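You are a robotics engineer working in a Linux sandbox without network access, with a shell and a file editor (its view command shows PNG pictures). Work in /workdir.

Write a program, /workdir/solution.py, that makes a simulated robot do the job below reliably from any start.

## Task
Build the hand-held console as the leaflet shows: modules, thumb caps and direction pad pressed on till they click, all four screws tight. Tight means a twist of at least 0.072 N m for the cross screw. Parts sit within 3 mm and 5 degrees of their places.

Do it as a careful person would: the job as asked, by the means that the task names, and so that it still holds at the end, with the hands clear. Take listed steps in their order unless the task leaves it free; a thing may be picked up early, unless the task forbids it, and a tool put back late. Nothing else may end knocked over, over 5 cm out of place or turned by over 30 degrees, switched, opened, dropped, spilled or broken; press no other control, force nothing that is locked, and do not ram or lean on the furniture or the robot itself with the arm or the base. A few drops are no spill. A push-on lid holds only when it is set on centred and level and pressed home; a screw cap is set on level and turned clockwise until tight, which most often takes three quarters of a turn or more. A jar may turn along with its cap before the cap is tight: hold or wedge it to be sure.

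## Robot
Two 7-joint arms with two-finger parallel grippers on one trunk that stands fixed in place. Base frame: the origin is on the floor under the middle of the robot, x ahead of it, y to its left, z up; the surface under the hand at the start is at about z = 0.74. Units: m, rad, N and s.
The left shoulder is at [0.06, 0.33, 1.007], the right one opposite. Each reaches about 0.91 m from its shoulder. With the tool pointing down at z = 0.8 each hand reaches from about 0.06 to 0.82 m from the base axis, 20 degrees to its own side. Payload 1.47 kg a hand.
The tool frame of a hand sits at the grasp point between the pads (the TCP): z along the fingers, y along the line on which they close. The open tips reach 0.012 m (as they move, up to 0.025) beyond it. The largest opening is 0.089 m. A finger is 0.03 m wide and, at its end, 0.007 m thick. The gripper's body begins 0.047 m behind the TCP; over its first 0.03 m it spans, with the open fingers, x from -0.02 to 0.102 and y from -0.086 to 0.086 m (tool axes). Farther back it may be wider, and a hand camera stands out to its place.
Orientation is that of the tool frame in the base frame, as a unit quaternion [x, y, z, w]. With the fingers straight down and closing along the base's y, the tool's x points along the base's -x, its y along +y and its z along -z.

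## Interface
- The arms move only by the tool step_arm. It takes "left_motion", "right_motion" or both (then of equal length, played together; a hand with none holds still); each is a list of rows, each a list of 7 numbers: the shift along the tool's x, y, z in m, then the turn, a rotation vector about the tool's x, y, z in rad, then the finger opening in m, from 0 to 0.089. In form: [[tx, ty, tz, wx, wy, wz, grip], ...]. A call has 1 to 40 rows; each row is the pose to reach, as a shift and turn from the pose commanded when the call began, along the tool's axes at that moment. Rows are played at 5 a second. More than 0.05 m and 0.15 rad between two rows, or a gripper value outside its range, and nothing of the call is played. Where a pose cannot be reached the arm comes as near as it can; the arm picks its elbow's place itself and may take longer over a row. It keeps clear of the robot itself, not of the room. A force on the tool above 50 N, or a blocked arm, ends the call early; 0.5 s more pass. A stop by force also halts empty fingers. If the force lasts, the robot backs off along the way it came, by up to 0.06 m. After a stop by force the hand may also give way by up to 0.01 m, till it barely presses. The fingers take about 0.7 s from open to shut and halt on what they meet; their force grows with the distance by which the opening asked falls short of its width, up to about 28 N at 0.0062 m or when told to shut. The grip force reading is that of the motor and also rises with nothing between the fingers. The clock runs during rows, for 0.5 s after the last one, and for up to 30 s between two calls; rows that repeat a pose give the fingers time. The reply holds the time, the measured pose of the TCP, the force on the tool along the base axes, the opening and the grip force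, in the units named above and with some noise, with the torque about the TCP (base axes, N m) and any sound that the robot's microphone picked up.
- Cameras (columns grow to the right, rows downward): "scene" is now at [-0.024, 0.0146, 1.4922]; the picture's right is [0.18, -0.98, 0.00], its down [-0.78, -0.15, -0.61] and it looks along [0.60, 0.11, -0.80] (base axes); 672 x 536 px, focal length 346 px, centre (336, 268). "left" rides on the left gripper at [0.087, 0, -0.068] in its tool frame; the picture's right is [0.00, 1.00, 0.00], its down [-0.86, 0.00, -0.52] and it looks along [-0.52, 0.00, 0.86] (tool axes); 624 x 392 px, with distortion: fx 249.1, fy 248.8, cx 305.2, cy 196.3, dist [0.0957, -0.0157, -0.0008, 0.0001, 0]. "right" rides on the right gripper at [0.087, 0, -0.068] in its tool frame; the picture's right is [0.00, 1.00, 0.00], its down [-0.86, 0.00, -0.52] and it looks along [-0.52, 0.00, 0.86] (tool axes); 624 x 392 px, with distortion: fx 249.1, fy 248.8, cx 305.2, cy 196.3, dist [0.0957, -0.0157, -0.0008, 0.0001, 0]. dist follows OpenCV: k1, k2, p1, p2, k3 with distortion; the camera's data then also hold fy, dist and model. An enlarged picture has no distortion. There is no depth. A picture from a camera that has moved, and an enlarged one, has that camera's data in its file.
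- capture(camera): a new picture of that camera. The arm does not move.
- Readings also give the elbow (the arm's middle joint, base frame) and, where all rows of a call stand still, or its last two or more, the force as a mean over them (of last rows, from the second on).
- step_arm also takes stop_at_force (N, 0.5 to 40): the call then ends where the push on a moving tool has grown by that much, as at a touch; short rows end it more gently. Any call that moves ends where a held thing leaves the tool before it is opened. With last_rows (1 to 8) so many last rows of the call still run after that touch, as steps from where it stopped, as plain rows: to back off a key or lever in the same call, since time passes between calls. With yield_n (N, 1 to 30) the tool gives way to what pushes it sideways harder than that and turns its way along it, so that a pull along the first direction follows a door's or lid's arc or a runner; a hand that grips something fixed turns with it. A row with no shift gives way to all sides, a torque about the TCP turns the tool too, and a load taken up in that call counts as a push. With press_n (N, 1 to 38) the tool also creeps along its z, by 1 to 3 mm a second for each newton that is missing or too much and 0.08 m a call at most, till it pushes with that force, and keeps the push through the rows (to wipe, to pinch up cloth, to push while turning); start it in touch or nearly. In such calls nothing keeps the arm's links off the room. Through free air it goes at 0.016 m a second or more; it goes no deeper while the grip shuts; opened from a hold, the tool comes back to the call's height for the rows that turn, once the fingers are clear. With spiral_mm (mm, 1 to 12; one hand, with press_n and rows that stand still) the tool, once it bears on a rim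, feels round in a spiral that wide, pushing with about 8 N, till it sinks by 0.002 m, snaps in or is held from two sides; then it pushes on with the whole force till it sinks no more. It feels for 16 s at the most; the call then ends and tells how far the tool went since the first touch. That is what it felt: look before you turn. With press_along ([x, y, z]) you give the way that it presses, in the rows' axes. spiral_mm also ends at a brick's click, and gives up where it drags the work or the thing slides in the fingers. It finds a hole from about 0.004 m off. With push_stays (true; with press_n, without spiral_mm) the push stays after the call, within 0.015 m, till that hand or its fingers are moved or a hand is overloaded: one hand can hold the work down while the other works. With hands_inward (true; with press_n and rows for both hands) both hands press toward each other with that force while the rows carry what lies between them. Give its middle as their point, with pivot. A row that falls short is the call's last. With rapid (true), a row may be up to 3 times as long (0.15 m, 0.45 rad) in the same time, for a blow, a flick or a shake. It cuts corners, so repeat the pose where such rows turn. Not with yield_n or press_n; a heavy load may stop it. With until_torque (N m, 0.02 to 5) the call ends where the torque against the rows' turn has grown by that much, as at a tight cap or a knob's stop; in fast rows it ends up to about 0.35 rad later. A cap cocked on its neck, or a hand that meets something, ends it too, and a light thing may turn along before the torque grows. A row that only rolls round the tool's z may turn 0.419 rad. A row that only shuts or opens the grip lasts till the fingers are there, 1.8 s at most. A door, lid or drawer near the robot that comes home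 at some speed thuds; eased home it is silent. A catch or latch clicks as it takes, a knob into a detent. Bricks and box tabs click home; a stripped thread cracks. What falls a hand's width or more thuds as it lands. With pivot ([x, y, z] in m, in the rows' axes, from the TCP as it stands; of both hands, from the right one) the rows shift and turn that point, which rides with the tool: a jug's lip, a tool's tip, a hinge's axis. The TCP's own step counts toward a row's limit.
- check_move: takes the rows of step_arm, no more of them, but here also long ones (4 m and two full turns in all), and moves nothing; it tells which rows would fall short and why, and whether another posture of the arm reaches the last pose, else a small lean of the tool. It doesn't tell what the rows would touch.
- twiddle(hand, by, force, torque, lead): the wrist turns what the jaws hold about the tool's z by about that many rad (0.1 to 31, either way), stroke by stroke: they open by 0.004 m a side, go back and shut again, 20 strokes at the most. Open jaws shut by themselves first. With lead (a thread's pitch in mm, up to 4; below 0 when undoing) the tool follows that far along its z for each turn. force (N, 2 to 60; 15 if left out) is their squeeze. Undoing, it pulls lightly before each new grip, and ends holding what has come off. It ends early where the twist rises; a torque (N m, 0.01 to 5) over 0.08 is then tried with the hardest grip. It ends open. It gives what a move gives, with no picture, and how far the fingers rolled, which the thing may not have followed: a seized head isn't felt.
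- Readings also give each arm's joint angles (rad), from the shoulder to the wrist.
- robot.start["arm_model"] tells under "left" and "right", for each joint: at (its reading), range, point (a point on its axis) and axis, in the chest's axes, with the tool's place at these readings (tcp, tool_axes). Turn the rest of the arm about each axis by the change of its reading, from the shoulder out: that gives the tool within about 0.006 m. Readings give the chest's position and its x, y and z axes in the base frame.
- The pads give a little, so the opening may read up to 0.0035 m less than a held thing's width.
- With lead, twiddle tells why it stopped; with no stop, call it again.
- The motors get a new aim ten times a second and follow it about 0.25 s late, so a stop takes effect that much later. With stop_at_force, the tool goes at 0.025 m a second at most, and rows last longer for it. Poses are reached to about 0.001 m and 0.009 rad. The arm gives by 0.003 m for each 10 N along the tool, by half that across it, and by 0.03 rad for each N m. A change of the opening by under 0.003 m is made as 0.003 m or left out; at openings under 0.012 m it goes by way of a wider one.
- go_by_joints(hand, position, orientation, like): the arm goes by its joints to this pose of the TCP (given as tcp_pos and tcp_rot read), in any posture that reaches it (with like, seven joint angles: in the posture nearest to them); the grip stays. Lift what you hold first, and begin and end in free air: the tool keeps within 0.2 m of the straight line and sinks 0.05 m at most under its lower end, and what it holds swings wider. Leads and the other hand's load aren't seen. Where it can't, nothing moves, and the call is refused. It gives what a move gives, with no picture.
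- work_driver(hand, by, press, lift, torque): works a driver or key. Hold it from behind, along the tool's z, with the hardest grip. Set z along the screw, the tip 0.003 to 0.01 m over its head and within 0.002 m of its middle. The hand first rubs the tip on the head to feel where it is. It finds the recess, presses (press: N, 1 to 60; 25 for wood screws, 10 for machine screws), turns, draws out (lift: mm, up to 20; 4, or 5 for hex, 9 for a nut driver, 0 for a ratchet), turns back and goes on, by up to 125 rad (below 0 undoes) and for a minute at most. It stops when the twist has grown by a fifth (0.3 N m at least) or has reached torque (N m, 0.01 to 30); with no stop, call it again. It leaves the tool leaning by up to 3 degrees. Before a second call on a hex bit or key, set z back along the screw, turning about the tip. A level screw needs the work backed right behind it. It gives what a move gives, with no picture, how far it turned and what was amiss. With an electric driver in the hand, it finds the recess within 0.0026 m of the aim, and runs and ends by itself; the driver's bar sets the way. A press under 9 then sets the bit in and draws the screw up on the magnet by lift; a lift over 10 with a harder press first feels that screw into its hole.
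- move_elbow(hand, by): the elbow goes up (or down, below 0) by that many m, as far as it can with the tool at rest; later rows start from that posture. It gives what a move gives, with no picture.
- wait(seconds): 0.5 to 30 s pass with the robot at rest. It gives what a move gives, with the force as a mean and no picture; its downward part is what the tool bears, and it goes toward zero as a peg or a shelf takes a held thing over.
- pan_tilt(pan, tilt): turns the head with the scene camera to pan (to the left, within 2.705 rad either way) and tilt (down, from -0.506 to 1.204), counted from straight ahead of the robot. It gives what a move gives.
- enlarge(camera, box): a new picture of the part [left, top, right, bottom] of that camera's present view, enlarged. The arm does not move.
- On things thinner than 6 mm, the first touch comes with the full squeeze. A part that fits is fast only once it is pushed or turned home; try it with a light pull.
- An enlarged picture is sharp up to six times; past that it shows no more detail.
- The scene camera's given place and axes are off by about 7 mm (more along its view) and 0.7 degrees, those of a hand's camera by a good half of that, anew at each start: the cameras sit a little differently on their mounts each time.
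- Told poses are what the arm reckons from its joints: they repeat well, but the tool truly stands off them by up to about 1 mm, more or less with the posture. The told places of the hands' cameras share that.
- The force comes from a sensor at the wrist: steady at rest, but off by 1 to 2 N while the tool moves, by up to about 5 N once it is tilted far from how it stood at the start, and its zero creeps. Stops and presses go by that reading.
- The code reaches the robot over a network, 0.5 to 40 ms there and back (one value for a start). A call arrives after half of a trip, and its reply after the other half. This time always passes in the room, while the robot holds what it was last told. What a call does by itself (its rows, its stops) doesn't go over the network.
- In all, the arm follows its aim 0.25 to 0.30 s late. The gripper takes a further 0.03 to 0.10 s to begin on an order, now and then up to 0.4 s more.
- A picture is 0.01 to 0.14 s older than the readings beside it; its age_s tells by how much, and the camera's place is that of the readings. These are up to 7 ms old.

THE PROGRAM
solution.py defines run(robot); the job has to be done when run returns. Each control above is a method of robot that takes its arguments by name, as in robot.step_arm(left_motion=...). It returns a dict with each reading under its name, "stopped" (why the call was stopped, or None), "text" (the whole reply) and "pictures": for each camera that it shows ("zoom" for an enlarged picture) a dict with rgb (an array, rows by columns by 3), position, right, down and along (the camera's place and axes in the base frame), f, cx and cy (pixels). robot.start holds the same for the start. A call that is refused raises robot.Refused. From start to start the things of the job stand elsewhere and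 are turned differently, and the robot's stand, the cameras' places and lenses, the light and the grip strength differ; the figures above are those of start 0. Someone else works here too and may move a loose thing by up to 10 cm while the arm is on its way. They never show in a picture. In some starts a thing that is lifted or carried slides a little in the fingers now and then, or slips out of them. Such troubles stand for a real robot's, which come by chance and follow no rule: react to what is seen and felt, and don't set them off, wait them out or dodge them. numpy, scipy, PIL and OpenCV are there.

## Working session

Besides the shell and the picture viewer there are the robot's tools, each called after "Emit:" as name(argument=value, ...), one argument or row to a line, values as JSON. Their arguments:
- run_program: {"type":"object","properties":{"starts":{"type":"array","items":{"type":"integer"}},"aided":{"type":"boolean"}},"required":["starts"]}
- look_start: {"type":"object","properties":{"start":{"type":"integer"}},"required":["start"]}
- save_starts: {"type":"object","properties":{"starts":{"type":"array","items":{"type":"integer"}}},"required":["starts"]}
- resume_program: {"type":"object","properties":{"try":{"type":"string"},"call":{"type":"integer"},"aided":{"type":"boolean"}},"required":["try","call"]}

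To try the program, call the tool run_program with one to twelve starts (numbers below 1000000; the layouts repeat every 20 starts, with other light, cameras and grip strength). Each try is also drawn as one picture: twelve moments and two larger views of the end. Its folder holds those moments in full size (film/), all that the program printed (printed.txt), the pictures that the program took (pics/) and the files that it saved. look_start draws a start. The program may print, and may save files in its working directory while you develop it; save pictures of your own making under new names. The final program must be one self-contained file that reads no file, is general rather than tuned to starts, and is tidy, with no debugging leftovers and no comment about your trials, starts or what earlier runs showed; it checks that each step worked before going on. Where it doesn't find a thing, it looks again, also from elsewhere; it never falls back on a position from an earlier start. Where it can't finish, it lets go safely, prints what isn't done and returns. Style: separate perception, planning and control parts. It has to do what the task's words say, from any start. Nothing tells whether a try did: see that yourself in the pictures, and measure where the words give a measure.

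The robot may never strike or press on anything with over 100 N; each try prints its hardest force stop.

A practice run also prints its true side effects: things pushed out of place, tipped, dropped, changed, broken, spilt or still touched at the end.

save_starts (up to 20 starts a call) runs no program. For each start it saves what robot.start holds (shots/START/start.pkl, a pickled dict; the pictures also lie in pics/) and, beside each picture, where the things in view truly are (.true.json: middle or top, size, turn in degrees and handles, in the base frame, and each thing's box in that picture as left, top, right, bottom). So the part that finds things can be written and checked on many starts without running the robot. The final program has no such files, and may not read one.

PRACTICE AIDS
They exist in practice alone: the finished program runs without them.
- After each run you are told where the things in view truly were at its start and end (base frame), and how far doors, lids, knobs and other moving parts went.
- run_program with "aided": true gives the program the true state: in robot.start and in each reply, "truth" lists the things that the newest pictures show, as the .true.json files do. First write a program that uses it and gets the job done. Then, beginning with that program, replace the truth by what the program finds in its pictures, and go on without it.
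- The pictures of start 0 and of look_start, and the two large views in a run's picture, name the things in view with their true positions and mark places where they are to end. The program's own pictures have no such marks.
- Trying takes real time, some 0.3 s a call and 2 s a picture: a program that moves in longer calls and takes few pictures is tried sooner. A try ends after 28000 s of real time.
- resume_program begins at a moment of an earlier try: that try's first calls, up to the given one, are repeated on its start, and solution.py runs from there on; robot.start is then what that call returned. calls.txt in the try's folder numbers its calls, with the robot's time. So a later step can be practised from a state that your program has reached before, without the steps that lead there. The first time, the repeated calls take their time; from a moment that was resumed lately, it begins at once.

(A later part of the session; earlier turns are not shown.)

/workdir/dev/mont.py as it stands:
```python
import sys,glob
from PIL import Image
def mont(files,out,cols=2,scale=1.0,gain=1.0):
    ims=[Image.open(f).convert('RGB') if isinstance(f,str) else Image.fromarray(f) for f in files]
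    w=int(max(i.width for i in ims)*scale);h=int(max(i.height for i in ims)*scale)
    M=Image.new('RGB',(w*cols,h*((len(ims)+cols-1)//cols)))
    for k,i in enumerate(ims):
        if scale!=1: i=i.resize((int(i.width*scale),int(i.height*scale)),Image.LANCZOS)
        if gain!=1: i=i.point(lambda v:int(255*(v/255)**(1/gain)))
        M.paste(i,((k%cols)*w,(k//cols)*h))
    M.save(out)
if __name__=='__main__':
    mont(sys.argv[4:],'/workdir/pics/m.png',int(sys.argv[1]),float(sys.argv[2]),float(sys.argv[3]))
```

```bash
cd /workdir && cat src/e_planning.py src/f_control.py
```

```text
# ======================================================================== planning: arms and grips

DOWN = np.diag([1.0, -1.0, -1.0, 1.0])
CAMERA_LEAN = np.arctan2(0.5175, 0.8557)
CAMERA = shift(0.087, 0, -0.068) @ turn_y(-CAMERA_LEAN) @ turn_z(np.pi / 2)
WIDE_OPEN = 0.089
BENCH = 0.74
ABOVE_ALL = BENCH + 0.066
BODY = np.array([(x, y, z) for x in (-0.025, 0.105) for y in (-0.086, 0, 0.086) for z in (-0.047, -0.08)]
                + [(0.125, y, z) for y in (-0.05, 0.05) for z in (-0.06, -0.12)]
                + [(x, y, z) for x in (-0.04, 0.04) for y in (-0.04, 0.04) for z in (-0.12, -0.18, -0.24, -0.3)])


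def finger_points(width):
    """Points on the outside of both fingers, in the tool frame."""
    half, tip = width / 2, finger_reach(width)
    ends = [(x, y, 0.0 if abs(x) < 0.014 else -0.002) for x in np.linspace(-0.015, 0.015, 11) for y in (0, 0.0035, 0.007)]
    backs = [(x, 0.0145, z) for x in np.linspace(-0.0095, 0.0095, 5) for z in (-0.009, -0.02)]
    return np.array([(x, side * (half + y), tip + z) for x, y, z in ends + backs for side in (-1, 1)])


def corners_of(shape):
    return np.array(list(itertools.product((-0.5, 0.5), (-0.5, 0.5), (0, 1)))) * shape.size


def equivalents(shape, pose, steps=12):
    """The poses in which the part looks the same."""
    period = shape.period or 2 * np.pi / steps
    return [pose @ turn_z(k * period) for k in range(int(round(2 * np.pi / period)))]


class Kinematics:
    """One arm's joints, from the model that the robot gives."""

    def __init__(self, model, chest):
        self.axes = unit(model["axis"]) @ chest[:3, :3].T
        self.points = apply(chest, model["point"])
        self.at = np.array(model["at"])
        self.low, self.high = np.array(model["range"]).T
        self.tool = chest @ frame(Rotation.from_matrix(np.array(model["tool_axes"]).T).as_matrix(), model["tcp"])
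        self.shoulder = self.points[0]

    def forward(self, joints):
        """The tool's pose, and a point on each joint's axis with that axis."""
        rot, pos = np.eye(3), np.zeros(3)
        points, axes = np.empty((7, 3)), np.empty((7, 3))
        for k, (point, axis, angle) in enumerate(zip(self.points, self.axes, joints - self.at)):
            points[k], axes[k] = rot @ point + pos, rot @ axis
            rot = rot @ rotation(axis, angle)
            pos = points[k] - rot @ point
        return frame(rot, pos) @ self.tool, points, axes

    def seed(self, pose):
        wrist = pose[:3, 3] - 0.247 * pose[:3, 2] - self.shoulder
        joints = np.array([np.sign(self.axes[0, 2]) * np.arctan2(wrist[1], wrist[0]), 0.3, 0, 1.5, 0, 1.3, 0])
        tool, _, axes = self.forward(joints)
        rest = tool[:3, :3].T @ pose[:3, :3]
        joints[6] = np.arctan2(rest[1, 0] - rest[0, 1], rest[0, 0] + rest[1, 1]) * np.sign(axes[6] @ tool[:3, 2])
        return joints

    def solve(self, pose, seed=None):
        """Joint angles for the pose, with the elbow up; None where there are none."""
        if np.linalg.norm(pose[:3, 3] - 0.2 * pose[:3, 2] - self.shoulder) > 0.79:
            return None
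        joints = self.seed(pose) if seed is None else np.array(seed, float)
        for _ in range(50):
            tool, points, axes = self.forward(joints)
            miss = np.r_[pose[:3, 3] - tool[:3, 3], 0.3 * Rotation.from_matrix(pose[:3, :3] @ tool[:3, :3].T).as_rotvec(),
                         -0.004 * joints[2]]
            jacobian = np.vstack([np.cross(axes, tool[:3, 3] - points).T, 0.3 * axes.T, 0.004 * np.eye(7)[2]])
            change = np.linalg.solve(jacobian.T @ jacobian + 1e-5 * np.eye(7), jacobian.T @ miss)
            joints = wrap(joints + change * min(1.0, 0.4 / max(np.abs(change).max(), 1e-9)))
            joints[3] = np.clip(joints[3] % (2 * np.pi), 0.45, 3.3) if joints[3] < -2 else max(joints[3], 0.45)
            if np.abs(change).max() < 1e-3:
                break
        within = np.all((joints > self.low + 0.03) & (joints < self.high - 0.03))
        return joints if within and np.linalg.norm(miss[:6]) < 1 * MM else None

    def strain(self, pose):
        """How awkward the pose is for the arm; infinite where it should not be tried."""
        joints = self.solve(pose)
        if joints is None:
            return np.inf
        room = np.minimum(joints - self.low, self.high - joints)
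        if joints[3] < 0.6 or room.min() < 0.1:
            return np.inf
        return float(3 * np.clip(0.5 - room, 0, None).sum() + 3 * max(0.0, 1.0 - joints[3])
                     + 2 * max(0.0, 0.35 - abs(joints[5])) + 0.1 * abs(joints[6]) + 0.1 * abs(joints[4]))

    def route(self, start, goal, depth=3):
        """Postures between which joint motion keeps the tool near the straight line."""
        middle = self.forward((start + goal) / 2)[0]
        straight = (self.forward(start)[0][:3, 3] + self.forward(goal)[0][:3, 3]) / 2
        away = middle[:3, 3] - straight
        if depth and (np.linalg.norm(away) > 0.06 or away[2] < -0.008):
            via = self.solve(frame(middle[:3, :3], straight), (start + goal) / 2)
            if via is not None:
                return self.route(start, via, depth - 1) + self.route(via, goal, depth - 1)
        return [goal]


class Room:
    """What the hands have to keep off: the bench and the leaflet at its back."""

    def __init__(self):
        self.foot = flat(0.78, 0.1, BENCH, 0)

    def gap(self, points):
        """The least distance from the points to the leaflet's face."""
        return float(-apply(inverse(self.foot @ turn_y(LEAFLET_LEAN)), points)[:, 0].max())

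    def admits(self, tool, width):
        body = apply(tool, BODY)
        return (body[:, 2].min() > BENCH + 0.035 and self.gap(body) > 0.008
                and self.gap(apply(tool, finger_points(width))) > 0.003)


class Grip:
    """A way to take a part: where the finger tips are in the part's frame, and how far apart.

    At a yaw of zero the fingers close along the part's y. A lean turns the tool about that line, a roll across it.
    `edge` is how far from the middle of the fingers' ends the part is taken.
    """

    def __init__(self, x, y, tips, yaw, width, play=12, edge=0, lean=0.0, roll=0.0):
        self.tips, self.width = tips * MM, width * MM
        self.opening = min(WIDE_OPEN, self.width + play * MM)
        self.slant = float(np.hypot(lean, roll))
        tool = (flat(x * MM, y * MM, 0, yaw) @ DOWN @ turn_y(lean) @ turn_x(roll)
                @ shift(-edge * MM, 0, -finger_reach(self.width)))
        self.tool = shift(z=self.tips - apply(tool, finger_points(self.width))[:, 2].min()) @ tool


def either_way(x, y, tips, yaw, width, play=12, leans=(0,), rolls=(0,), edge=9):
    """A grip with the camera on one side or the other. A leaning one takes the part near the lower finger corner."""
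    return [Grip(x, y, tips, yaw + turn, width, play, -edge * np.sign(lean), lean, roll)
            for turn in (0, np.pi) for lean in leans for roll in rolls]


def looking_at(point, distance, yaw, slant=0.0):
    """The tool's pose at which the camera has the point a little above the middle of its picture.

    Without a slant the camera is right over the point; with one it stands off to the tool's x.
    """
    rot = turn_z(yaw) @ DOWN @ turn_y(CAMERA_LEAN - 0.17 - slant)
    sight = (rot @ CAMERA)[:3, :3] @ [0, -np.sin(0.17), np.cos(0.17)]
    return frame(rot[:3, :3], np.asarray(point) - distance * sight - rot[:3, :3] @ CAMERA[:3, 3])


def spread_out(poses, count):
    """Some of the poses, as differently turned as can be."""
    turns = Rotation.from_matrix([pose[:3, :3] for pose in poses])
    axes = np.array([pose[:3, 2] for pose in poses])
    nearest, chosen = np.full(len(poses), np.inf), [0]
    while len(chosen) < min(count, len(poses)):
        last = chosen[-1]
        other = (turns * turns[last].inv()).magnitude() + np.linalg.norm(axes - axes[last], axis=1)
        nearest = np.minimum(nearest, other)
        chosen.append(int(np.argmax(nearest)))
    return [poses[k] for k in chosen]


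def free_places(survey, room, size, margin, yaws):
    """Level poses at which a thing of this size stands on bare bench, with the room left round each."""
    places = np.stack(np.meshgrid(np.arange(0.28, 0.68, 0.008), np.arange(-0.3, 0.45, 0.008)), axis=-1).reshape(-1, 2)
    radius = min(size[1] / 2, 0.014)
    xs, ys = (np.linspace(radius - s / 2, s / 2 - radius, int(s / 0.012) + 1) for s in size[:2])
    spots = np.array([(x, y, 0) for x in xs for y in ys])
    for yaw in yaws:
        spare = room[survey.plan.cells(places[:, None] + apply(turn_z(yaw), spots)[:, :2])].min(axis=1) - radius
        yield yaw, places[spare > margin], spare[spare > margin]


def relay_places(survey, shape, pose, shoulders):
    """Free places for a part that both hands reach, the best first."""
    room = survey.room(without=[(shape, pose)])
    found = []
    for yaw, places, spare in free_places(survey, room, shape.size, 0.012, np.radians(np.arange(0, 180, 30))):
        reach = np.linalg.norm(places[:, None] - np.array(shoulders)[:, :2], axis=2)
        cost = (10 * np.clip(np.maximum(reach - 0.58, 0.36 - reach), 0, None).sum(axis=1)
                + 30 * np.clip(0.045 - spare, 0, None) + 0.5 * np.linalg.norm(places - pose[:2, 3], axis=1)
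                + 20 * np.clip(survey.front_edge() + 0.06 + shape.radius / 2 - places[:, 0], 0, None))
        if len(places):
            found += [(cost.min(), flat(*places[np.argmin(cost)], survey.height, yaw + turn)) for turn in (0, np.pi)]
    return sorted(found, key=lambda entry: entry[0])


def work_spot(survey, seen_at, shoulders):
    """Where the back shell is best built on: within reach of the nearer hand for sure, and of both if possible."""
    room = survey.room(without=[(BACK, seen_at)])
    near, far = sorted(shoulders, key=lambda shoulder: np.linalg.norm(shoulder - seen_at[:3, 3]))
    best = np.inf, seen_at
    here = [(yaw_of(seen_at), seen_at[None, :2, 3], np.array([0.03]))]
    options = free_places(survey, room, BACK.size, 0.012, yaw_of(seen_at) + np.radians(np.arange(-90, 90, 10)))
    for moved, (yaw, places, spare) in enumerate(itertools.chain(here, options)):
        if not len(places):
            continue
        corners, ends = (places[:, None] + apply(turn_z(yaw), points)[:, :2]
                         for points in (corners_of(BACK)[::2], [(-0.086, 0, 0), (0.086, 0, 0)]))
        first, second = np.linalg.norm(corners - near[:2], axis=2), np.linalg.norm(ends - far[:2], axis=2)
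        cost = (40 * np.clip(np.maximum(first - 0.68, 0.29 - first), 0, None).max(axis=1)
                + np.clip(15 * np.maximum(second - 0.65, 0.33 - second).max(axis=1), 0, 0.9) + 0.5 * second.max(axis=1)
                + 20 * np.clip(survey.front_edge() + 0.05 - corners[..., 0].min(axis=1), 0, None)
                + 30 * np.clip(0.032 - spare, 0, None) + 0.05 * abs(wrap(yaw - yaw_of(seen_at))) + 0.1 * bool(moved))
        if cost.min() < best[0]:
            best = cost.min(), flat(*places[np.argmin(cost)], seen_at[2, 3], yaw)
    return best[1]


# ======================================================================== control

class Setback(Exception):
    """Something did not go as planned; the step may be tried again."""


class Camera:
    """Takes enlarged pictures of the place that matters."""

    def __init__(self, robot, name, picture):
        self.robot, self.name = robot, name
        self.focal = float(picture["f"])
        self.centre = np.array([picture["cx"], picture["cy"]])
        self.size = np.array(picture["rgb"].shape[1::-1], float)

    def boxes(self, pose, points, pixel, most):
        """At most so many boxes that cover the points, as near to the wanted pixel size as that allows."""
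        local = apply(inverse(pose), points)
        local = local[local[:, 2] > 0.03]
        if not len(local):
            return []
        spots = local[:, :2] / local[:, 2:] * self.focal + self.centre
        low, high = (np.clip(corner, 0, self.size) for corner in (spots.min(axis=0), spots.max(axis=0)))
        zoom = np.clip(np.median(local[:, 2]) / (self.focal * pixel), 1, 6)
        while True:
            side = self.size / zoom
            counts = np.maximum(np.ceil((high - low - 0.05 * side) / (0.95 * side)), 1).astype(int)
            if counts.prod() <= most or zoom == 1:
                break
            zoom = max(1, zoom * 0.95)
        starts = [np.clip(np.linspace(a, b - s, n) if n > 1 else [(a + b - s) / 2], 0, limit - s)
                  for a, b, s, n, limit in zip(low, high, side, counts, self.size)]
        return [[float(v) for v in (x, y, x + side[0], y + side[1])] for y in starts[1] for x in starts[0]]

    def pictures(self, pose, points, pixel, most):
        return [self.robot.enlarge(camera=self.name, box=box)["pictures"]["zoom"]
                for box in self.boxes(pose, points, pixel, most)]


class Hand:
    """One arm with its gripper and camera. Its pose is reckoned in the same frame as its pictures."""

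    def __init__(self, robot, side, room):
        start = robot.start
        self.robot, self.side, self.room = robot, side, room
        self.arm = Kinematics(start["arm_model"][side], frame(np.array(start["chest axes"]).T, start["chest position"]))
        self.camera = Camera(robot, side, start["pictures"][side])
        self.mount, self.calibrated = np.eye(4), False
        self.bias = np.eye(4)
        self.bench = BENCH
        self.parked = False
        self.load = None
        self.note(start)
        self.opening = self.width

    def note(self, reply):
        def reading(name):
            return reply[f"{self.side}_{name}"]
        self.reading = frame(Rotation.from_quat(reading("tcp_rot")).as_matrix(), reading("tcp_pos"))
        self.joints = np.array(reading("joint angles"))
        self.force, self.moment = np.array(reading("force")), np.array(reading("moment"))
        self.width = float(reading("grip_width"))
        self.stopped, self.text = reply.get("stopped"), reply.get("text", "")

    @property
    def pose(self):
        return frame(self.bias[:3, :3] @ self.reading[:3, :3], self.reading[:3, 3] + self.bias[:3, 3])

    def photograph(self, points, pixel=0.15 * MM, most=1):
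        pictures = self.camera.pictures(self.pose @ CAMERA @ self.mount, points, pixel, most)
        views = [View(picture, self.mount) for picture in pictures]
        if not views:
            raise Setback("the place is out of the camera's sight")
        tool = views[0].told @ inverse(CAMERA)
        self.bias = frame(tool[:3, :3] @ self.reading[:3, :3].T, tool[:3, 3] - self.reading[:3, 3])
        for view in views:
            view.covers = [(gripper_solids(self.width), tool)]
        return views

    def outline(self):
        """Points on the fingers and on what they hold, in the tool frame."""
        points = finger_points(max(self.opening, self.width))
        return points if self.load is None else np.r_[points, apply(self.load.hold, corners_of(self.load.shape))]

    def check_load(self):
        if self.load is not None and (self.width < self.load.width - 3.5 * MM or "left the" in (self.stopped or "")):
            shape, self.load = self.load.shape, None
            raise Setback(f"the {shape.name} slipped out of the fingers")

    def play(self, steps, **options):
        """Plays rows, each a shift and turn from the present pose."""
        rows = [[*map(float, step), float(self.opening)] for step in steps]
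        self.parked = False
        self.note(self.robot.step_arm(**{f"{self.side}_motion": rows}, **options))
        self.check_load()

    def rest(self):
        """Stands still for a moment, which gives a steady force reading."""
        self.play([np.zeros(6)] * 2)
        return self.force

    def glide(self, target, pace=0.02, **options):
        """Goes straight to the target, by at most `pace` in a row. Tells whether it came there unstopped."""
        while True:
            way = untwist(inverse(self.pose) @ target)
            count = int(max(1, np.ceil(np.linalg.norm(way[:3]) / pace), np.ceil(np.linalg.norm(way[3:]) / 0.12)))
            self.play([way * (k + 1) / count for k in range(min(count, 40))], **options)
            if self.stopped or count <= 40:
                return not self.stopped

    def settle(self, target, points=((0, 0, 0.025),), tolerance=0.2 * MM):
        """Corrects the pose until the given points of the tool are over their places.

        The arm does not answer to very small changes, so each correction is made as a little hop.
        """
        for _ in range(5):
            miss = apply(target, points) - apply(self.pose, points)
            if np.linalg.norm(miss[:, :2], axis=1).max() < tolerance and np.abs(miss[:, 2]).max() < 2 * tolerance:
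                break
            self.play([untwist(inverse(self.pose) @ pose) for pose in (shift(z=2.6 * MM) @ target, target)])
            if self.stopped:
                raise Setback("the hand met something")

    def set_fingers(self, opening):
        self.opening = float(np.clip(opening, 0, WIDE_OPEN))
        self.play([np.zeros(6)] * 2)

    def raised(self, pose):
        """The pose, lifted until the fingers and their load pass over everything on the bench."""
        return shift(z=max(0.0, ABOVE_ALL - apply(pose, self.outline())[:, 2].min())) @ pose

    def rise(self):
        above = self.raised(self.pose)
        if above[2, 3] - self.pose[2, 3] > 0.004:
            self.glide(above, 0.015)

    def swing(self, goal):
        """Goes by the joints to a pose in free air, drawing back from the leaflet on the way if need be."""
        points = np.r_[BODY, self.outline()]
        for back in (0, 0.05, 0.1, 0.16):
            stations = [shift(-back) @ pose for pose in (self.pose, goal) if back and pose[0, 3] > 0.5] + [goal]
            postures = [self.joints]
            for station in stations:
                joints = self.arm.solve(station)
                postures += [] if joints is None else self.arm.route(postures[-1], joints)
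            if joints is None:
                raise Setback("the arm does not reach there")
            gaps = [self.room.gap(apply(self.arm.forward(a + (b - a) * s)[0], points))
                    for a, b in zip(postures, postures[1:]) for s in np.linspace(0, 1, 9)]
            if min(gaps) > min(0.02, gaps[0] - 0.002, gaps[-1] - 0.002):
                break
        self.parked = False
        for joints in postures[1:]:
            pose = goal if joints is postures[-1] else self.arm.forward(joints)[0]
            quaternion = Rotation.from_matrix(self.bias[:3, :3].T @ pose[:3, :3]).as_quat()
            try:
                self.note(self.robot.go_by_joints(hand=self.side, position=(pose[:3, 3] - self.bias[:3, 3]).tolist(),
                                                  orientation=quaternion.tolist(), like=joints.tolist()))
            except self.robot.Refused:
                self.glide(pose, 0.03, stop_at_force=10)
                if np.linalg.norm(self.pose[:3, 3] - pose[:3, 3]) > 0.005:
                    raise Setback("the arm finds no way there") from None
            self.check_load()
            if self.stopped:
                raise Setback(f"the arm was stopped ({self.stopped})")

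    def travel(self, target):
        """Rises, crosses over to the target and comes down to it."""
        self.rise()
        above = self.raised(target)
        way = untwist(inverse(self.pose) @ above)
        if np.linalg.norm(way[:3]) < 0.13 and np.linalg.norm(way[3:]) < 0.4:
            self.glide(above, 0.03)
        else:
            self.swing(above)
        if above[2, 3] - target[2, 3] > 1 * MM and not self.glide(target, 0.01, stop_at_force=5):
            raise Setback("the hand met something on its way down")

    def park(self):
        """Takes the arm out of the other's way and out of the head camera's sight."""
        if not self.parked:
            side = np.sign(self.arm.shoulder[1])
            self.travel(flat(0.2, side * 0.68, 1.0, side * 1.2) @ DOWN)
            self.parked = True

    def feel_down(self, distance, force=3.0, pace=0.6 * MM):
        """Goes down slowly until it touches. Tells whether it did."""
        return not self.glide(shift(z=-distance) @ self.pose, pace, stop_at_force=force)

    def let_go(self, opening):
        self.load = None
        self.set_fingers(opening)


class Load:
    """A part between the fingers: its pose in the tool frame and the opening that it gives."""

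    def __init__(self, shape, hold, width):
        self.shape, self.hold, self.width = shape, hold, width
```

```bash
cd /workdir && cat src/g_job.py dev/harness.py dev/m1.py
```

```text
# ======================================================================== the job

class Step:
    """One part and its seat in the console.

    `guide` is the fitted part that the seat belongs to, `entry` the height over the seat at which the part
    first meets it, and `clicks` whether it has to be pressed home.
    """

    def __init__(self, shape, seat, guide, grips, entry, clicks=False):
        self.shape, self.seat, self.guide, self.grips = shape, shift(*np.array(seat) * MM), guide, grips
        self.entry, self.clicks = entry * MM, clicks


QUARTER = np.pi / 2
BACK_GRIPS = either_way(0, -53.5, 4.5, 0, 3, 20) + either_way(0, 53.5, 4.5, 0, 3, 14)
INNER_STEPS = [
    *(Step(SPEAKER, (x, -31, 3), BACK, [Grip(0, 0, 4.8, 0, 28)], 4) for x in (-57.5, 57.5)),
    Step(BATTERY, (0, 7, 3), BACK, either_way(0, 0, 4.8, QUARTER, 60), 4),
    Step(BOARD, (0, 4, 14), BACK, either_way(86, -16, 15, QUARTER, 28.7), 7),
    Step(AMPLIFIER, (33.25, 4, 17), BOARD, either_way(-6, 0, 2.5, 0, 34), 6, True),
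    Step(PROCESSOR, (-23.75, 4, 17), BOARD, either_way(0, 0, 2.5, 0, 40), 6, True),
    Step(SCREEN, (0, 4, 35), BOARD, either_way(0, 0, -2, 0, 58), 5),
    Step(FRONT, (0, 0, 15), BACK, either_way(0, -39, 22.5, 0, 32, 16), 26),
]
OUTER_STEPS = [
    Step(PAD, (-86, -12, 36.4), FRONT, [Grip(0, 0, 9, 0, 27)], 7, True),
    *(Step(CAP, (x, 23, 36), FRONT, [Grip(0, 0, 10.5, 0, 19)], 10, True) for x in (-86, 86)),
]


class Workshop:
    """The hands, the head camera and what is known of the bench and of the console."""

    def __init__(self, robot):
        self.robot = robot
        self.room = Room()
        self.hands = [Hand(robot, side, self.room) for side in ("left", "right")]
        self.head = Camera(robot, "scene", robot.start["pictures"]["scene"])
        self.survey = None
        self.console = None
        self.fitted = []
        self.last_seen = {}
        self.refuted = []

    # ---------------------------------------------------------------- looking

    def look_over_bench(self, pan=0.1):
        for hand in self.hands:
            hand.park()
        self.robot.pan_tilt(pan=pan, tilt=0.88)
        camera = View(self.robot.capture(camera="scene")["pictures"]["scene"]).camera
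        area = np.array([(x, y, BENCH) for x in (0.2, 0.94) for y in (-0.5, 0.7)])
        self.survey = Survey([View(picture) for picture in self.head.pictures(camera, area, 0.7 * MM, 8)], BENCH)
        foot = self.survey.leaflet()
        if foot is not None:
            self.room.foot = shift(-0.008) @ foot

    def use(self, hand):
        for other in self.hands:
            if other is not hand:
                other.park()
        return hand

    def blockers(self, but=None):
        return [(shape.solids, self.console @ seat) for shape, seat in self.fitted if shape is not but]

    def candidates(self, shape):
        survey = self.survey
        points = survey.plan.points
        allowed = (points[..., 0] < self.room.foot[0, 3]) & (points[..., 1] < 0.6) & (points[..., 1] > -0.5)
        if self.console is not None and shape is not BACK:
            allowed &= ~survey.covered_by(BACK, self.console, 0)
        rated = [(rating - 0.3 * sum(kind is shape and apart(pose, place) < 0.012 for kind, place in self.refuted), pose)
                 for rating, pose in survey.candidates(shape, allowed)]
        return [pose for rating, pose in sorted(rated, key=lambda entry: -entry[0]) if rating > 0]

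    def viewpoint(self, point, distance, hands):
        """A hand and a pose from which its camera looks down on the point."""
        options = []
        for hand in hands:
            outward = np.arctan2(*(point - hand.arm.shoulder)[1::-1])
            far = 3 * np.linalg.norm(point - hand.arm.shoulder) + 0.2 * hand.parked
            for turn, slant in itertools.product((0, -0.7, 0.7, -1.5, 1.5, 3), (0, -0.3, 0.3, -0.6)):
                pose = hand.raised(looking_at(point, distance, outward + turn, slant))
                if self.room.admits(pose, WIDE_OPEN):
                    options.append((hand.arm.strain(pose) + far + 2 * abs(slant) + 0.05 * abs(turn), hand, pose))
                    if options[-1][0] < far + 0.25:
                        break
        cost, hand, pose = min(options, key=lambda option: option[0], default=(np.inf, None, None))
        if not np.isfinite(cost):
            raise Setback("no hand can look there")
        return hand, pose

    def inspect(self, shape, guess, doubt, hands=None):
        """Looks closely for the part near a guessed pose. Returns its fit, or None where it is not there."""
        distance = max(0.19, 1.9 * (shape.radius + doubt))
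        hand, pose = self.viewpoint(guess[:3, 3], distance, hands or self.hands)
        self.use(hand).opening = WIDE_OPEN
        hand.travel(pose)
        if hand.width < WIDE_OPEN - 0.005:
            hand.set_fingers(WIDE_OPEN)
        step = float(np.clip(shape.radius / 60, 0.35 * MM, 1.5 * MM))
        around = guess[:3, 3] + (shape.radius + doubt) * np.array([(1, 1, 0), (1, -1, 0), (-1, 1, 0), (-1, -1, 0)])
        views = hand.photograph(around, step / 2, 2)
        blockers = self.blockers(but=shape)
        bases = hand.bench + (shape.rests if hand.calibrated else np.linspace(-0.008, 0.008, 4))
        rated = recognise(shape, views, guess[:2, 3] - doubt, guess[:2, 3] + doubt, bases, step, blockers)
        if not rated or rated[0][0] < 0.3:
            return None
        pose = rated[0][1].pose
        views = hand.photograph(bounds(shape, pose, 0.004), 0.15 * MM, 3)
        rating, result = best_turn(shape, pose, views, step, 0.25 if shape is BOARD else 0.01, blockers)
        return result if rating > 0.55 else None

    def find(self, shape):
        """Looks for a loose part until a close look confirms it."""
        if shape in self.last_seen:
            result = self.inspect(shape, self.last_seen.pop(shape), 0.03)
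            if result is not None:
                return result.pose
            self.look_over_bench()
        for pan in (0.1, -0.15, 0.35, 0.1):
            for guess in self.candidates(shape)[:3]:
                result = self.inspect(shape, guess, 0.028)
                if result is not None:
                    return result.pose
                self.refuted.append((shape, guess))
            self.look_over_bench(pan)
        raise Setback(f"no {shape.name} is to be seen")

    def calibrate(self, hand, pose):
        """Finds how the hand's camera sits, by looking at the back shell from many sides. Returns the shell's pose."""
        self.use(hand).set_fingers(WIDE_OPEN)
        poses = [hand.raised(looking_at(apply(pose, (x, 0, 0)), distance, yaw, slant))
                 for x, distance, slant in ((0, 0.2, 0), (0.04, 0.21, 0.37), (-0.04, 0.21, 0.37), (0, 0.24, -0.35))
                 for yaw in np.radians([0, 45, -45, 90, -90, 135, -135, 180])]
        poses = [p for p in poses if self.room.admits(p, WIDE_OPEN) and hand.arm.strain(p) < 1.5]
        if len(poses) < 3:
            raise Setback("the back shell cannot be seen from enough sides")
        sightings = []
        for tool in sorted(spread_out(poses, 7), key=lambda p: hand.arm.solve(p)[6]):
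            try:
                hand.travel(tool)
            except Setback:
                continue
            views = hand.photograph(bounds(BACK, pose, 0.008), 0.2 * MM, 3)
            doubt = 0.014 if len(sightings) < 3 else 0.005
            result = track(BACK, pose, views, doubt, self.blockers(but=BACK), np.arange(0.001 - doubt, doubt, 0.004))
            result = fit(BACK, result.pose, views, [0.005] * 3 + [0.02] * 3, np.array([1.5, 1, 0.6, 0.4]) * MM,
                         self.blockers(but=BACK))
            if result.quality > 0.7:
                sightings.append((views[0].told, hand.mount, result))
                hand.mount, pose, misses = camera_mount(sightings)
        if len(sightings) < min(5, len(poses)) or max(misses) > 1 * MM:
            hand.mount = np.eye(4)
            raise Setback("the looks at the back shell do not agree")
        hand.bench, hand.calibrated = pose[2, 3], True
        return pose

    # ---------------------------------------------------------------- choosing

    def grip_cost(self, hand, tool, grip):
        if not self.room.admits(tool, grip.opening):
            return np.inf
        cost = hand.arm.strain(tool)
        return cost if np.isinf(cost) else max(cost, hand.arm.strain(shift(z=0.05) @ tool))

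    def pick_cost(self, hand, pose, grip):
        return self.grip_cost(hand, pose @ grip.tool, grip)

    def seat_cost(self, hand, seat, grip):
        fingers = apply(seat @ grip.tool, finger_points(grip.width + 6 * MM))
        room = min(clearance(fingers + [0, 0, 1.5 * MM], *blocker) for blocker in self.blockers())
        return self.grip_cost(hand, seat @ grip.tool, grip) + 1000 * max(0.0, 2 * MM - room)

    def choose(self, shape, pose, seats, grips, cost_there):
        """The cheapest way from a pose to one of the seats: its cost, hand, grip, the pose as gripped and the seat."""
        options = []
        for hand, grip in itertools.product(self.hands, grips):
            here = min(((self.pick_cost(hand, p, grip), p) for p in equivalents(shape, pose)), key=lambda e: e[0])
            if np.isfinite(here[0]):
                there = min(((cost_there(hand, seat, grip), seat) for seat in seats), key=lambda e: e[0])
                options.append((here[0] + there[0] + 0.1 * hand.parked, hand, grip, here[1], there[1]))
        return min(options, key=lambda option: option[0], default=(np.inf, None, None, None, None))

    # ---------------------------------------------------------------- handling

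    def pick(self, hand, shape, pose, grip):
        """Takes the part, after a last look from the side of the fingers and from just above it."""
        self.last_seen[shape] = pose
        self.use(hand).rise()
        hand.opening = grip.opening
        lift = shift(z=max(0.0, shape.size[2] - grip.place[2]) + 0.012)
        aside = hand.raised(lift @ pose @ grip.tool @ shift(-0.05, 0, -0.02))
        if np.isinf(self.grip_cost(hand, aside, grip)):
            aside = hand.raised(shift(z=0.03) @ lift @ pose @ grip.tool)
        hand.travel(aside)
        if abs(hand.width - grip.opening) > 3 * MM:
            hand.set_fingers(grip.opening)
        blockers = self.blockers(but=shape)
        views = hand.photograph(bounds(shape, pose, 0.008), most=2)
        result = self.sharpen(shape, pose, views, 0.006, blockers)
        hand.travel(lift @ result.pose @ grip.tool)
        last = hand.photograph(bounds(shape, result.pose, 0.003), most=2)
        pose = settle_fit(shape, result.pose, views + last, 1 * MM, 0.02, blockers).pose
        if settle_fit(shape, pose, last, 0.4 * MM, blockers=blockers).quality < 0.45:
            raise Setback(f"the {shape.name} is no longer where it was")
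        grasp = pose @ grip.tool
        hand.settle(lift @ grasp, tolerance=0.4 * MM)
        if not hand.glide(grasp, 1.5 * MM, stop_at_force=3.5):
            raise Setback(f"the fingers met something beside the {shape.name}")
        hand.settle(grasp, tolerance=0.6 * MM)
        hand.set_fingers(grip.width - 8 * MM)
        if not -3.6 * MM < hand.width - grip.width < 2 * MM:
            hand.set_fingers(grip.opening)
            raise Setback(f"the fingers did not close on the {shape.name}")
        hold = inverse(hand.pose) @ pose
        hold[1, 3] = inverse(grip.tool)[1, 3]
        hand.load = Load(shape, hold, hand.width)
        hand.glide(shift(z=0.006) @ hand.pose, 2 * MM)
        hand.rise()

    def sharpen(self, shape, pose, views, doubt, blockers):
        if tilt_of(pose) > 0.06:
            result = settle_fit(shape, pose, views, doubt / 2, 0.06, blockers)
        else:
            result = track(shape, levelled(pose), views, doubt, blockers)
        if result.quality < 0.5:
            raise Setback(f"the {shape.name} is no longer where it was")
        return result

    def check_hold(self, hand):
        """Measures how the part sits between the fingers."""
        load = hand.load
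        views = hand.photograph(bounds(load.shape, hand.pose @ load.hold, 0.005), most=3)
        expected = hand.pose @ load.hold
        swing = 1e-4 if load.shape.period == 0 else 0.05
        result = fit(load.shape, expected, views, [0.002, 0.002, 0.4 * MM, 0.03, 0.03, swing],
                     np.array([2.5, 1.5, 0.8, 0.5, 0.3]) * MM)
        if result.quality < 0.45:
            raise Setback(f"the {load.shape.name} does not sit in the fingers as it should")
        load.hold = inverse(hand.pose) @ result.pose

    def put_down(self, hand, pose, opening):
        """Sets the held part on the bench."""
        load = hand.load
        pose = flat(*pose[:2, 3], hand.bench, yaw_of(pose))
        hand.travel(hand.raised(pose @ inverse(load.hold)))
        self.check_hold(hand)
        hand.travel(shift(z=0.005) @ pose @ inverse(load.hold))
        hand.feel_down(0.008)
        self.last_seen[load.shape] = hand.pose @ load.hold
        hand.let_go(opening)
        hand.rise()

    def guide_pose(self, step):
        return self.console @ next(seat for shape, seat in self.fitted if shape is step.guide)

    def sight_console(self, hand, step, views, doubt):
        """Corrects the console's pose by the fitted part that the step's seat belongs to."""
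        before = self.guide_pose(step)
        blockers = self.blockers(but=step.guide)
        if doubt > 1.5 * MM:
            result = track(step.guide, levelled(before), views, doubt, blockers)
        else:
            result = settle_fit(step.guide, before, views, doubt, 0.004, blockers)
        if result.quality < 0.45:
            raise Setback("the console is no longer where it was")
        self.console = result.pose @ inverse(before) @ self.console

    def photograph_seat(self, hand, step):
        seat = self.console @ step.seat
        reach = max(0.05, step.shape.radius + 0.015)
        points = bounds(step.guide, self.guide_pose(step), 0.003)
        points = seat[:3, 3] + np.clip(points - seat[:3, 3], -reach, reach)
        views = hand.photograph(points, most=3)
        for view in views:
            if hand.load is not None:
                view.covers.append((hand.load.shape.solids, hand.pose @ hand.load.hold))
        return views

    def offer(self, hand, step, turn):
        """Brings the held part just over its seat, measuring both on the way. Returns the tool's pose at the seat."""
        def target():
            return self.console @ step.seat @ turn @ inverse(hand.load.hold)
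        aside = shift(0, 0.1, 0) if step.shape is FRONT else np.eye(4)
        aside = self.console @ aside @ inverse(self.console) @ target() @ shift(0 if step.shape is FRONT else -0.06)
        hand.travel(hand.raised(shift(z=step.entry + 0.03) @ aside))
        self.check_hold(hand)
        views = self.photograph_seat(hand, step)
        self.sight_console(hand, step, views, 0.006)
        hand.travel(shift(z=step.entry + 0.005) @ target())
        self.check_hold(hand)
        self.sight_console(hand, step, views + self.photograph_seat(hand, step), 0.8 * MM)
        corners = apply(hand.load.hold, corners_of(step.shape)[::2] * 0.7)
        hand.settle(shift(z=step.entry + 0.002) @ target(), corners)
        return target()

    def install(self, step):
        pose = self.find(step.shape)
        seats = equivalents(step.shape, self.console @ step.seat)
        cost, hand, grip, pose, seat = self.choose(step.shape, pose, seats, step.grips, self.seat_cost)
        if np.isinf(cost):
            raise Setback("no way")
        turn = inverse(self.console @ step.seat) @ seat
        self.pick(hand, step.shape, pose, grip)
        target = self.offer(hand, step, turn)
        self.insert(hand, step, target, grip)
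        self.verify(hand, step, turn)
        self.fitted.append((step.shape, step.seat))
        self.last_seen.pop(step.shape)

    def insert(self, hand, step, target, grip):
        hand.rest()
        spare = 0.004 if step.shape is FRONT else -0.0015
        hand.feel_down(hand.pose[2, 3] - target[2, 3] - spare)
        hand.rest()
        print("short by", round(1e3 * (hand.pose[2, 3] - target[2, 3]), 2))
        if step.clicks:
            for force in (10, 20, 30):
                hand.play([np.zeros(6)] * 8, press_n=force)
                print("short by", round(1e3 * (hand.pose[2, 3] - target[2, 3]), 2))
                if "click" in hand.text:
                    break
        hand.let_go(grip.width + 7 * MM)
        hand.glide(shift(z=0.012) @ hand.pose, 3 * MM)
        hand.rise()

    def verify(self, hand, step, turn):
        seat = self.console @ step.seat @ turn
        tool = hand.pose
        hand.opening = WIDE_OPEN
        hand.glide(shift(z=0.01) @ tool)
        views = hand.photograph(bounds(step.shape, seat, 0.03), most=2)
        hand.glide(shift(z=0.02) @ tool @ shift(-0.07))
        views += hand.photograph(bounds(step.shape, seat, 0.03), most=2)
        result = settle_fit(step.shape, seat, views, 2 * MM, 0.1, self.blockers())
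        before = self.guide_pose(step)
        guide = settle_fit(step.guide, before, views, 1.5 * MM, 0.004,
                           self.blockers(but=step.guide) + [(step.shape.solids, result.pose)])
        self.console = guide.pose @ inverse(before) @ self.console
        print("seated", step.shape.name, untwist(inverse(self.console @ step.seat @ turn) @ result.pose) * 1e3,
              round(result.quality, 2), round(guide.quality, 2))

    def set_up(self):
        self.look_over_bench()
        seen_at = self.candidates(BACK)[0]
        pose = self.find(BACK)
        left, right = self.hands
        pose = self.calibrate(left, pose)
        spot = work_spot(self.survey, seen_at, [hand.arm.shoulder for hand in self.hands])
        if not np.allclose(spot, levelled(seen_at)):
            spot = flat(*(spot[:3, 3] + pose[:3, 3] - seen_at[:3, 3]),
                        yaw_of(pose) + wrap(yaw_of(spot) - yaw_of(seen_at)))
            cost, hand, grip, pose, spot = self.choose(BACK, pose, [spot], BACK_GRIPS, lambda h, s, g: (
                self.grip_cost(h, s @ g.tool, g) if h.calibrated else np.inf))
            self.pick(hand, BACK, pose, grip)
            self.put_down(hand, spot, grip.opening)
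            pose = self.find(BACK)
        self.console = self.calibrate(right, pose)
        self.fitted = [(BACK, np.eye(4))]


def run(robot):
    shop = Workshop(robot)
    shop.set_up()
    for step in INNER_STEPS + OUTER_STEPS:
        shop.install(step)


# ---------------- dev harness
import sys, pickle, time, traceback, os, re
np.set_printoptions(precision=2, suppress=True, linewidth=220)
_LOG = open('log.txt', 'w', buffering=1)
_print = print
def print(*a): _print(*a, file=_LOG); _SAID.append(' '.join(map(str, a)))
_SAID = []
def log(*a): _print(*a, file=_LOG)
def fmt(X): return '(%.1f %.1f %.1f yaw %.1f tilt %.1f)' % (*(X[:3, 3] * 1e3), np.degrees(yaw_of(X)), np.degrees(tilt_of(X)))
SHAPES = {s.name + ('*' if s is SCREW else ''): s for s in globals().values() if isinstance(s, Shape)}
class Spy:
    def __init__(s, r, n=0): s.r = r; s.n = n; s.start = r.start; s.Refused = r.Refused; s.t = time.time(); s.truth = {}; s.pics = 0
    def __getattr__(s, name):
        f = getattr(s.r, name)
        def call(**k):
            t = time.time()
            try: o = f(**k)
            except s.Refused as e: log('  REFUSED', name, e); s.n += COUNT_REFUSED; raise
            s.n += 1
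            for x in o.get('truth', []) or []: s.truth.setdefault(x['name'], []).append(x)
            if name in ('enlarge', 'capture'):
                for p in o['pictures'].values(): p['n'] = s.n
                return o
            side = k.get('hand') or ('left' if 'left_motion' in k else 'right')
            rows = k.get(side + '_motion'); rest = {a: b for a, b in k.items() if not a.endswith('motion') and a not in ('hand', 'position', 'orientation', 'like')}
            extra = ' | '.join(l for l in o['text'].split('\n') if l.strip() and not re.match(r'(time|left_|right_|chest|head pan|truth|left joints allow|right joints allow)', l))
            R = Rotation.from_quat(o[side + '_tcp_rot']).as_matrix()
            log('  #%d t%.0f r%.1f %s %s' % (s.n, o['time'], time.time() - t, name[:4], side[0]), '%dx%s' % (len(rows), np.array(rows[-1]) * 1e3) if rows else np.array(o[side + '_joint angles']), rest or '',
                'p', np.array(o[side + '_tcp_pos']) * 1e3, 'F', np.array(o[side + '_force']), 'M', np.array(o[side + '_moment']), 'w%.1f g%.0f' % (o[side + '_grip_width'] * 1e3, o[side + '_grasp_force']), extra[:400], 'STOP:' + o['stopped'] if o.get('stopped') else '')
            return o
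        return call
COUNT_REFUSED = 1
_view = View.__init__
def _vinit(s, picture, *a, **k): _view(s, picture, *a, **k); s.n = picture.get('n', 0); s.picture = picture
View.__init__ = _vinit
_FITS = []
def _wrap(name):
    f = getattr(Workshop, name)
    def g(s, *a, **k):
        log('>', name, *[x.name if isinstance(x, Shape) else x.side if isinstance(x, Hand) else x.shape.name if isinstance(x, Step) else fmt(x) if getattr(x, 'shape', 0) == (4, 4) else '' for x in a], '[%.0fs]' % (time.time() - s.robot.t))
        return f(s, *a, **k)
    setattr(Workshop, name, g)
for _n in [n for n in vars(Workshop) if n[0] != '_' and not n.endswith('cost') and n not in ('use', 'blockers', 'guide_pose', 'viewpoint', 'photograph_seat', 'sharpen') and callable(getattr(Workshop, n))]: _wrap(_n)
_depth = [0]
def _spyfit(name):
    f = globals()[name]
    def g(shape, *a, **k):
        _depth[0] += 1
        try: r = f(shape, *a, **k)
        finally: _depth[0] -= 1
        if _depth[0] == 0:
            views = next(x for x in a if isinstance(x, list) and x and isinstance(x[0], View))
            rating, res = (r[0] if r else (0, None)) if isinstance(r, list) else r if isinstance(r, tuple) else (-1, r)
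            if res is not None and len(views[0].covers):
                log('   ', name, shape.name, [v.n for v in views], fmt(res.pose), 'q%.2f s%.0f' % (res.quality, res.support), 'rating %.2f' % rating if rating >= 0 else '',
                    'moved', untwist(inverse(a[0]) @ res.pose) * 1e3 if getattr(a[0], 'shape', 0) == (4, 4) else '')
                if len(views[0].covers): _FITS.append((name, [n for n, x in SHAPES.items() if x is shape][0], res.pose, a[0] if getattr(a[0], 'shape', 0) == (4, 4) else None, [(v.n, {k: x for k, x in v.picture.items() if k != 'rgb'}, v.mount, v.covers) for v in views]))
        return r
    globals()[name] = g
for _n in ('fit', 'settle_fit', 'track', 'best_turn', 'recognise'): _spyfit(_n)
_cm = camera_mount
def camera_mount(s):
    r = _cm(s); log('    mount', untwist(r[0]) * 1e3, fmt(r[1]), np.array(r[2]) * 1e3); return r
class _P(pickle.Pickler):
    def persistent_id(s, o):
        if isinstance(o, Spy): return ('robot',)
        if isinstance(o, Shape): return ('shape', [n for n, x in SHAPES.items() if x is o][0])
        if isinstance(o, Survey): return ('survey', [v.picture for v in o.views])
        if isinstance(o, type) and o.__name__ in globals() and globals()[o.__name__] is o and o.__module__ == Workshop.__module__: return ('class', o.__name__)
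def checkpoint(shop, tag):
    with open('ck_%s.pkl' % tag, 'wb') as f: _P(f).dump((shop.robot.n, shop))
    log('CHECKPOINT', tag, 'call', shop.robot.n)
def restore(robot, path):
    spy = Spy(robot)
    class U(pickle.Unpickler):
        def persistent_load(s, p):
            return spy if p[0] == 'robot' else SHAPES[p[1]] if p[0] == 'shape' else globals()[p[1]] if p[0] == 'class' else Survey([View(x) for x in p[1]], BENCH)
    spy.n, shop = U(open(path, 'rb')).load()
    return shop
def run(robot):
    try: main(robot)
    except Exception: log(traceback.format_exc()); _SAID.append(traceback.format_exc()[-600:])
    pickle.dump(_FITS, open('fits.pkl', 'wb'))
    _print('\n'.join(_SAID)[-1500:])
def main(robot):
    shop = Workshop(Spy(robot))
    shop.set_up(); checkpoint(shop, 'setup')
    for k, step in enumerate(INNER_STEPS + OUTER_STEPS):
        shop.install(step); checkpoint(shop, k)
```

```bash
cd /workdir && sed -i 's/grip.place\[2\]/grip.tips/' src/g_job.py && ./mk m1; cat dev/fv.py dev/load.py dev/sub.py; ls runs
```

```text
exec(open('/workdir/dev/load.py').read())
from PIL import Image
import os
SHAPES = {s.name + ('*' if s is SCREW else ''): s for s in list(globals().values()) if isinstance(s, Shape)}
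def load_fits(run):
    run=glob.glob(f'/workdir/runs/{run}*')[0]
    F=pickle.load(open(run+'/fits.pkl','rb'));files=sorted(glob.glob(run+'/pics/*.png'))
    index={}
    for f in files:
        j=json.load(open(f[:-4]+'.json'))
        j=j.get('camera',j) if isinstance(j.get('camera'),dict) else j
        index.setdefault((tuple(np.round(j['position'],4)),round(j['cx'],1),round(j['cy'],1)),[]).append(f)
    def views(entry):
        out=[]
        for n,p,m,c in entry[4]:
            fs=index[(tuple(np.round(p['position'],4)),round(p['cx'],1),round(p['cy'],1))]
            v=View(dict(p,rgb=np.array(Image.open(fs[-1]).convert('RGB'))),m,c);v.n=n;out.append(v)
        return out
    return F,views
def last_with(F,n): return [e for e in F if any(v[0]==n for v in e[4])]
if __name__=='__main__' and len(sys.argv)>2:
    F,views=load_fits(sys.argv[1]);ims=[]
    for n in map(int,sys.argv[2:]):
        E=last_with(F,n);v=[v for v in views(E[-1]) if v.n==n][0];im=None
        for k,(name,e) in enumerate({e[1]:e for e in E}.items()):
            sh,X=SHAPES[name],e[2]
            if sh is LYING_SCREW: sh,X=SCREW,X@Screw.LYING
            im=overlay(sh,X,v,im,[(255,0,255),(0,255,0),(0,128,255)][k%3])
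        cv2.putText(im,str(n),(5,20),0,.6,(255,255,0),2);ims.append(im)
    mont(ims,'/workdir/pics/m.png',2 if len(ims)<5 else 3,1 if len(ims)<5 else .8)
import sys,pickle,glob,time,json;sys.path.insert(0,'/workdir/dev')
for _f in sorted(glob.glob('/workdir/src/*.py')): exec(compile(open(_f).read(),_f,'exec'))
from mont import mont
np.set_printoptions(precision=2,suppress=True,linewidth=200)
def truth(s):
    T={}
    for c in ['scene','left','right']:
        for t in json.load(open(f'/workdir/shots/{s%20}/pics/000_{c}.true.json'))['things']: T[(t['name'],tuple(t['centre']))]=t
    return list(T.values())
def bright(rgb): return (255*(rgb/255)**.7).astype(np.uint8)
def overlay(shape,pose,v,im=None,col=(255,0,255)):
    im=bright(v.rgb) if im is None else im
    P=edge_matches(shape,pose,v,.0005)
    for u,w in zip(v.project(P[0])[0],P[3]): cv2.circle(im,(int(u[0]*8),int(u[1]*8)),8,col if w>0 else (255,255,0),-1,cv2.LINE_AA,3)
    return im
def fmt(X): return '(%.1f %.1f %.1f yaw %.1f tilt %.1f)'%(*(X[:3,3]*1e3),np.degrees(yaw_of(X)),np.degrees(tilt_of(X)))
def planpic(p): return np.clip(p.image.transpose(1,0,2)[::-1,::-1],0,255).astype(np.uint8)
def sub(p,a,b):
    p='/workdir/'+(p if '/' in p else __import__('glob').glob('/workdir/src/'+p+'*')[0][9:])
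    s=open(p).read(); assert s.count(a)==1,(p,a,s.count(a)); open(p,'w').write(s.replace(a,b))
def between(p,a,b,new):
    p='/workdir/'+(p if '/' in p else __import__('glob').glob('/workdir/src/'+p+'*')[0][9:])
    s=open(p).read(); assert s.count(a)==1,(p,a,s.count(a)); i=s.index(a); j=s.index(b,i+1) if b else len(s); open(p,'w').write(s[:i]+new+s[j:])
002_start0
003_start0
004_start0
005_start0
006_start0
007_start10
007_start15
007_start18
007_start3
007_start4
007_start5
007_start7
007_start9
008_start0
009_start0
010_start0
```

Emit:
run_program(
  starts=[0],
)

```text
start 0: the program ran to its end; ended at 183 s after 157 calls; force stops 0; side effects: none; picture: runs/011_start0/film.png
truly, at the start (base frame, m): beige back shell middle [0.573, 0.107, 0.76], turned -92.0 degrees; silver flat battery middle [0.385, -0.046, 0.745], turned 127.0 degrees; green main board middle [0.687, 0.122, 0.77], turned -90.0 degrees; black screen middle [0.632, 0.345, 0.757], turned -59.0 degrees; teal front shell middle [0.445, 0.411, 0.754], turned -63.0 degrees; round speaker middle [0.665, -0.201, 0.744], turned 134.0 degrees; round speaker middle [0.461, -0.31, 0.744], turned 36.0 degrees; blue processor module middle [0.424, 0.12, 0.747], turned -41.0 degrees; red amplifier module middle [0.542, -0.322, 0.747], turned -96.0 degrees; black thumb cap middle [0.591, -0.218, 0.748], turned -160.0 degrees; black thumb cap middle [0.413, -0.238, 0.748], turned -40.0 degrees; orange direction pad middle [0.518, -0.083, 0.747], turned 12.0 degrees; cross screw middle [0.656, -0.18, 0.744], turned 110.0 degrees; cross screw middle [0.765, -0.036, 0.744], turned -73.0 degrees; cross screw middle [0.606, -0.064, 0.744], turned 72.0 degrees; screw block middle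 [0.654, -0.085, 0.747], turned -90.0 degrees
truly, at the end (base frame, m): beige back shell middle [0.574, 0.111, 0.76], turned -92.0 degrees; silver flat battery middle [0.385, -0.046, 0.745], turned 127.0 degrees; green main board middle [0.687, 0.122, 0.77], turned -90.0 degrees; black screen middle [0.632, 0.345, 0.757], turned -59.0 degrees; teal front shell middle [0.445, 0.411, 0.754], turned -63.0 degrees; round speaker middle [0.54, 0.054, 0.747], turned 135.0 degrees; round speaker middle [0.545, 0.17, 0.747], turned 33.0 degrees; blue processor module middle [0.424, 0.12, 0.747], turned -41.0 degrees; red amplifier module middle [0.542, -0.322, 0.747], turned -96.0 degrees; black thumb cap middle [0.591, -0.218, 0.748], turned -160.0 degrees; black thumb cap middle [0.413, -0.238, 0.748], turned -40.0 degrees; orange direction pad middle [0.518, -0.083, 0.747], turned 12.0 degrees; cross screw middle [0.649, -0.184, 0.744], turned 143.0 degrees; cross screw middle [0.606, -0.064, 0.744], turned 72.0 degrees; screw block middle [0.654, -0.085, 0.747], turned -90.0 degrees; cross screwdriver middle [0.72, -0.157, 0.755], turned -91.0 degrees
short by 1.71
seated speaker [  0.42  -0.08   1.47  -1.74 -32.75  -0.64] 0.75 0.71
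ry + 0.002) @ target(), corners)
    ~~~~~~~~~~~^^^^^^^^^^^^^^^^^^^^^^^^^^^^^^^^^^^^^^^^^^^^^^^^^
  File "solution.py", line 1122, in settle
    self.play([untwist(inverse(self.pose) @ pose) for pose in (shift(z=2.6 * MM) @ target, target)])
    ~~~~~~~~~^^^^^^^^^^^^^^^^^^^^^^^^^^^^^^^^^^^^^^^^^^^^^^^^^^^^^^^^^^^^^^^^^^^^^^^^^^^^^^^^^^^^^^^
  File "solution.py", line 1097, in play
    self.check_load()
    ~~~~~~~~~~~~~~~^^
  File "solution.py", line 1090, in check_load
    raise Setback(f"the {shape.name} slipped out of the fingers")
<run_path>.Setback: the speaker slipped out of the fingers
```

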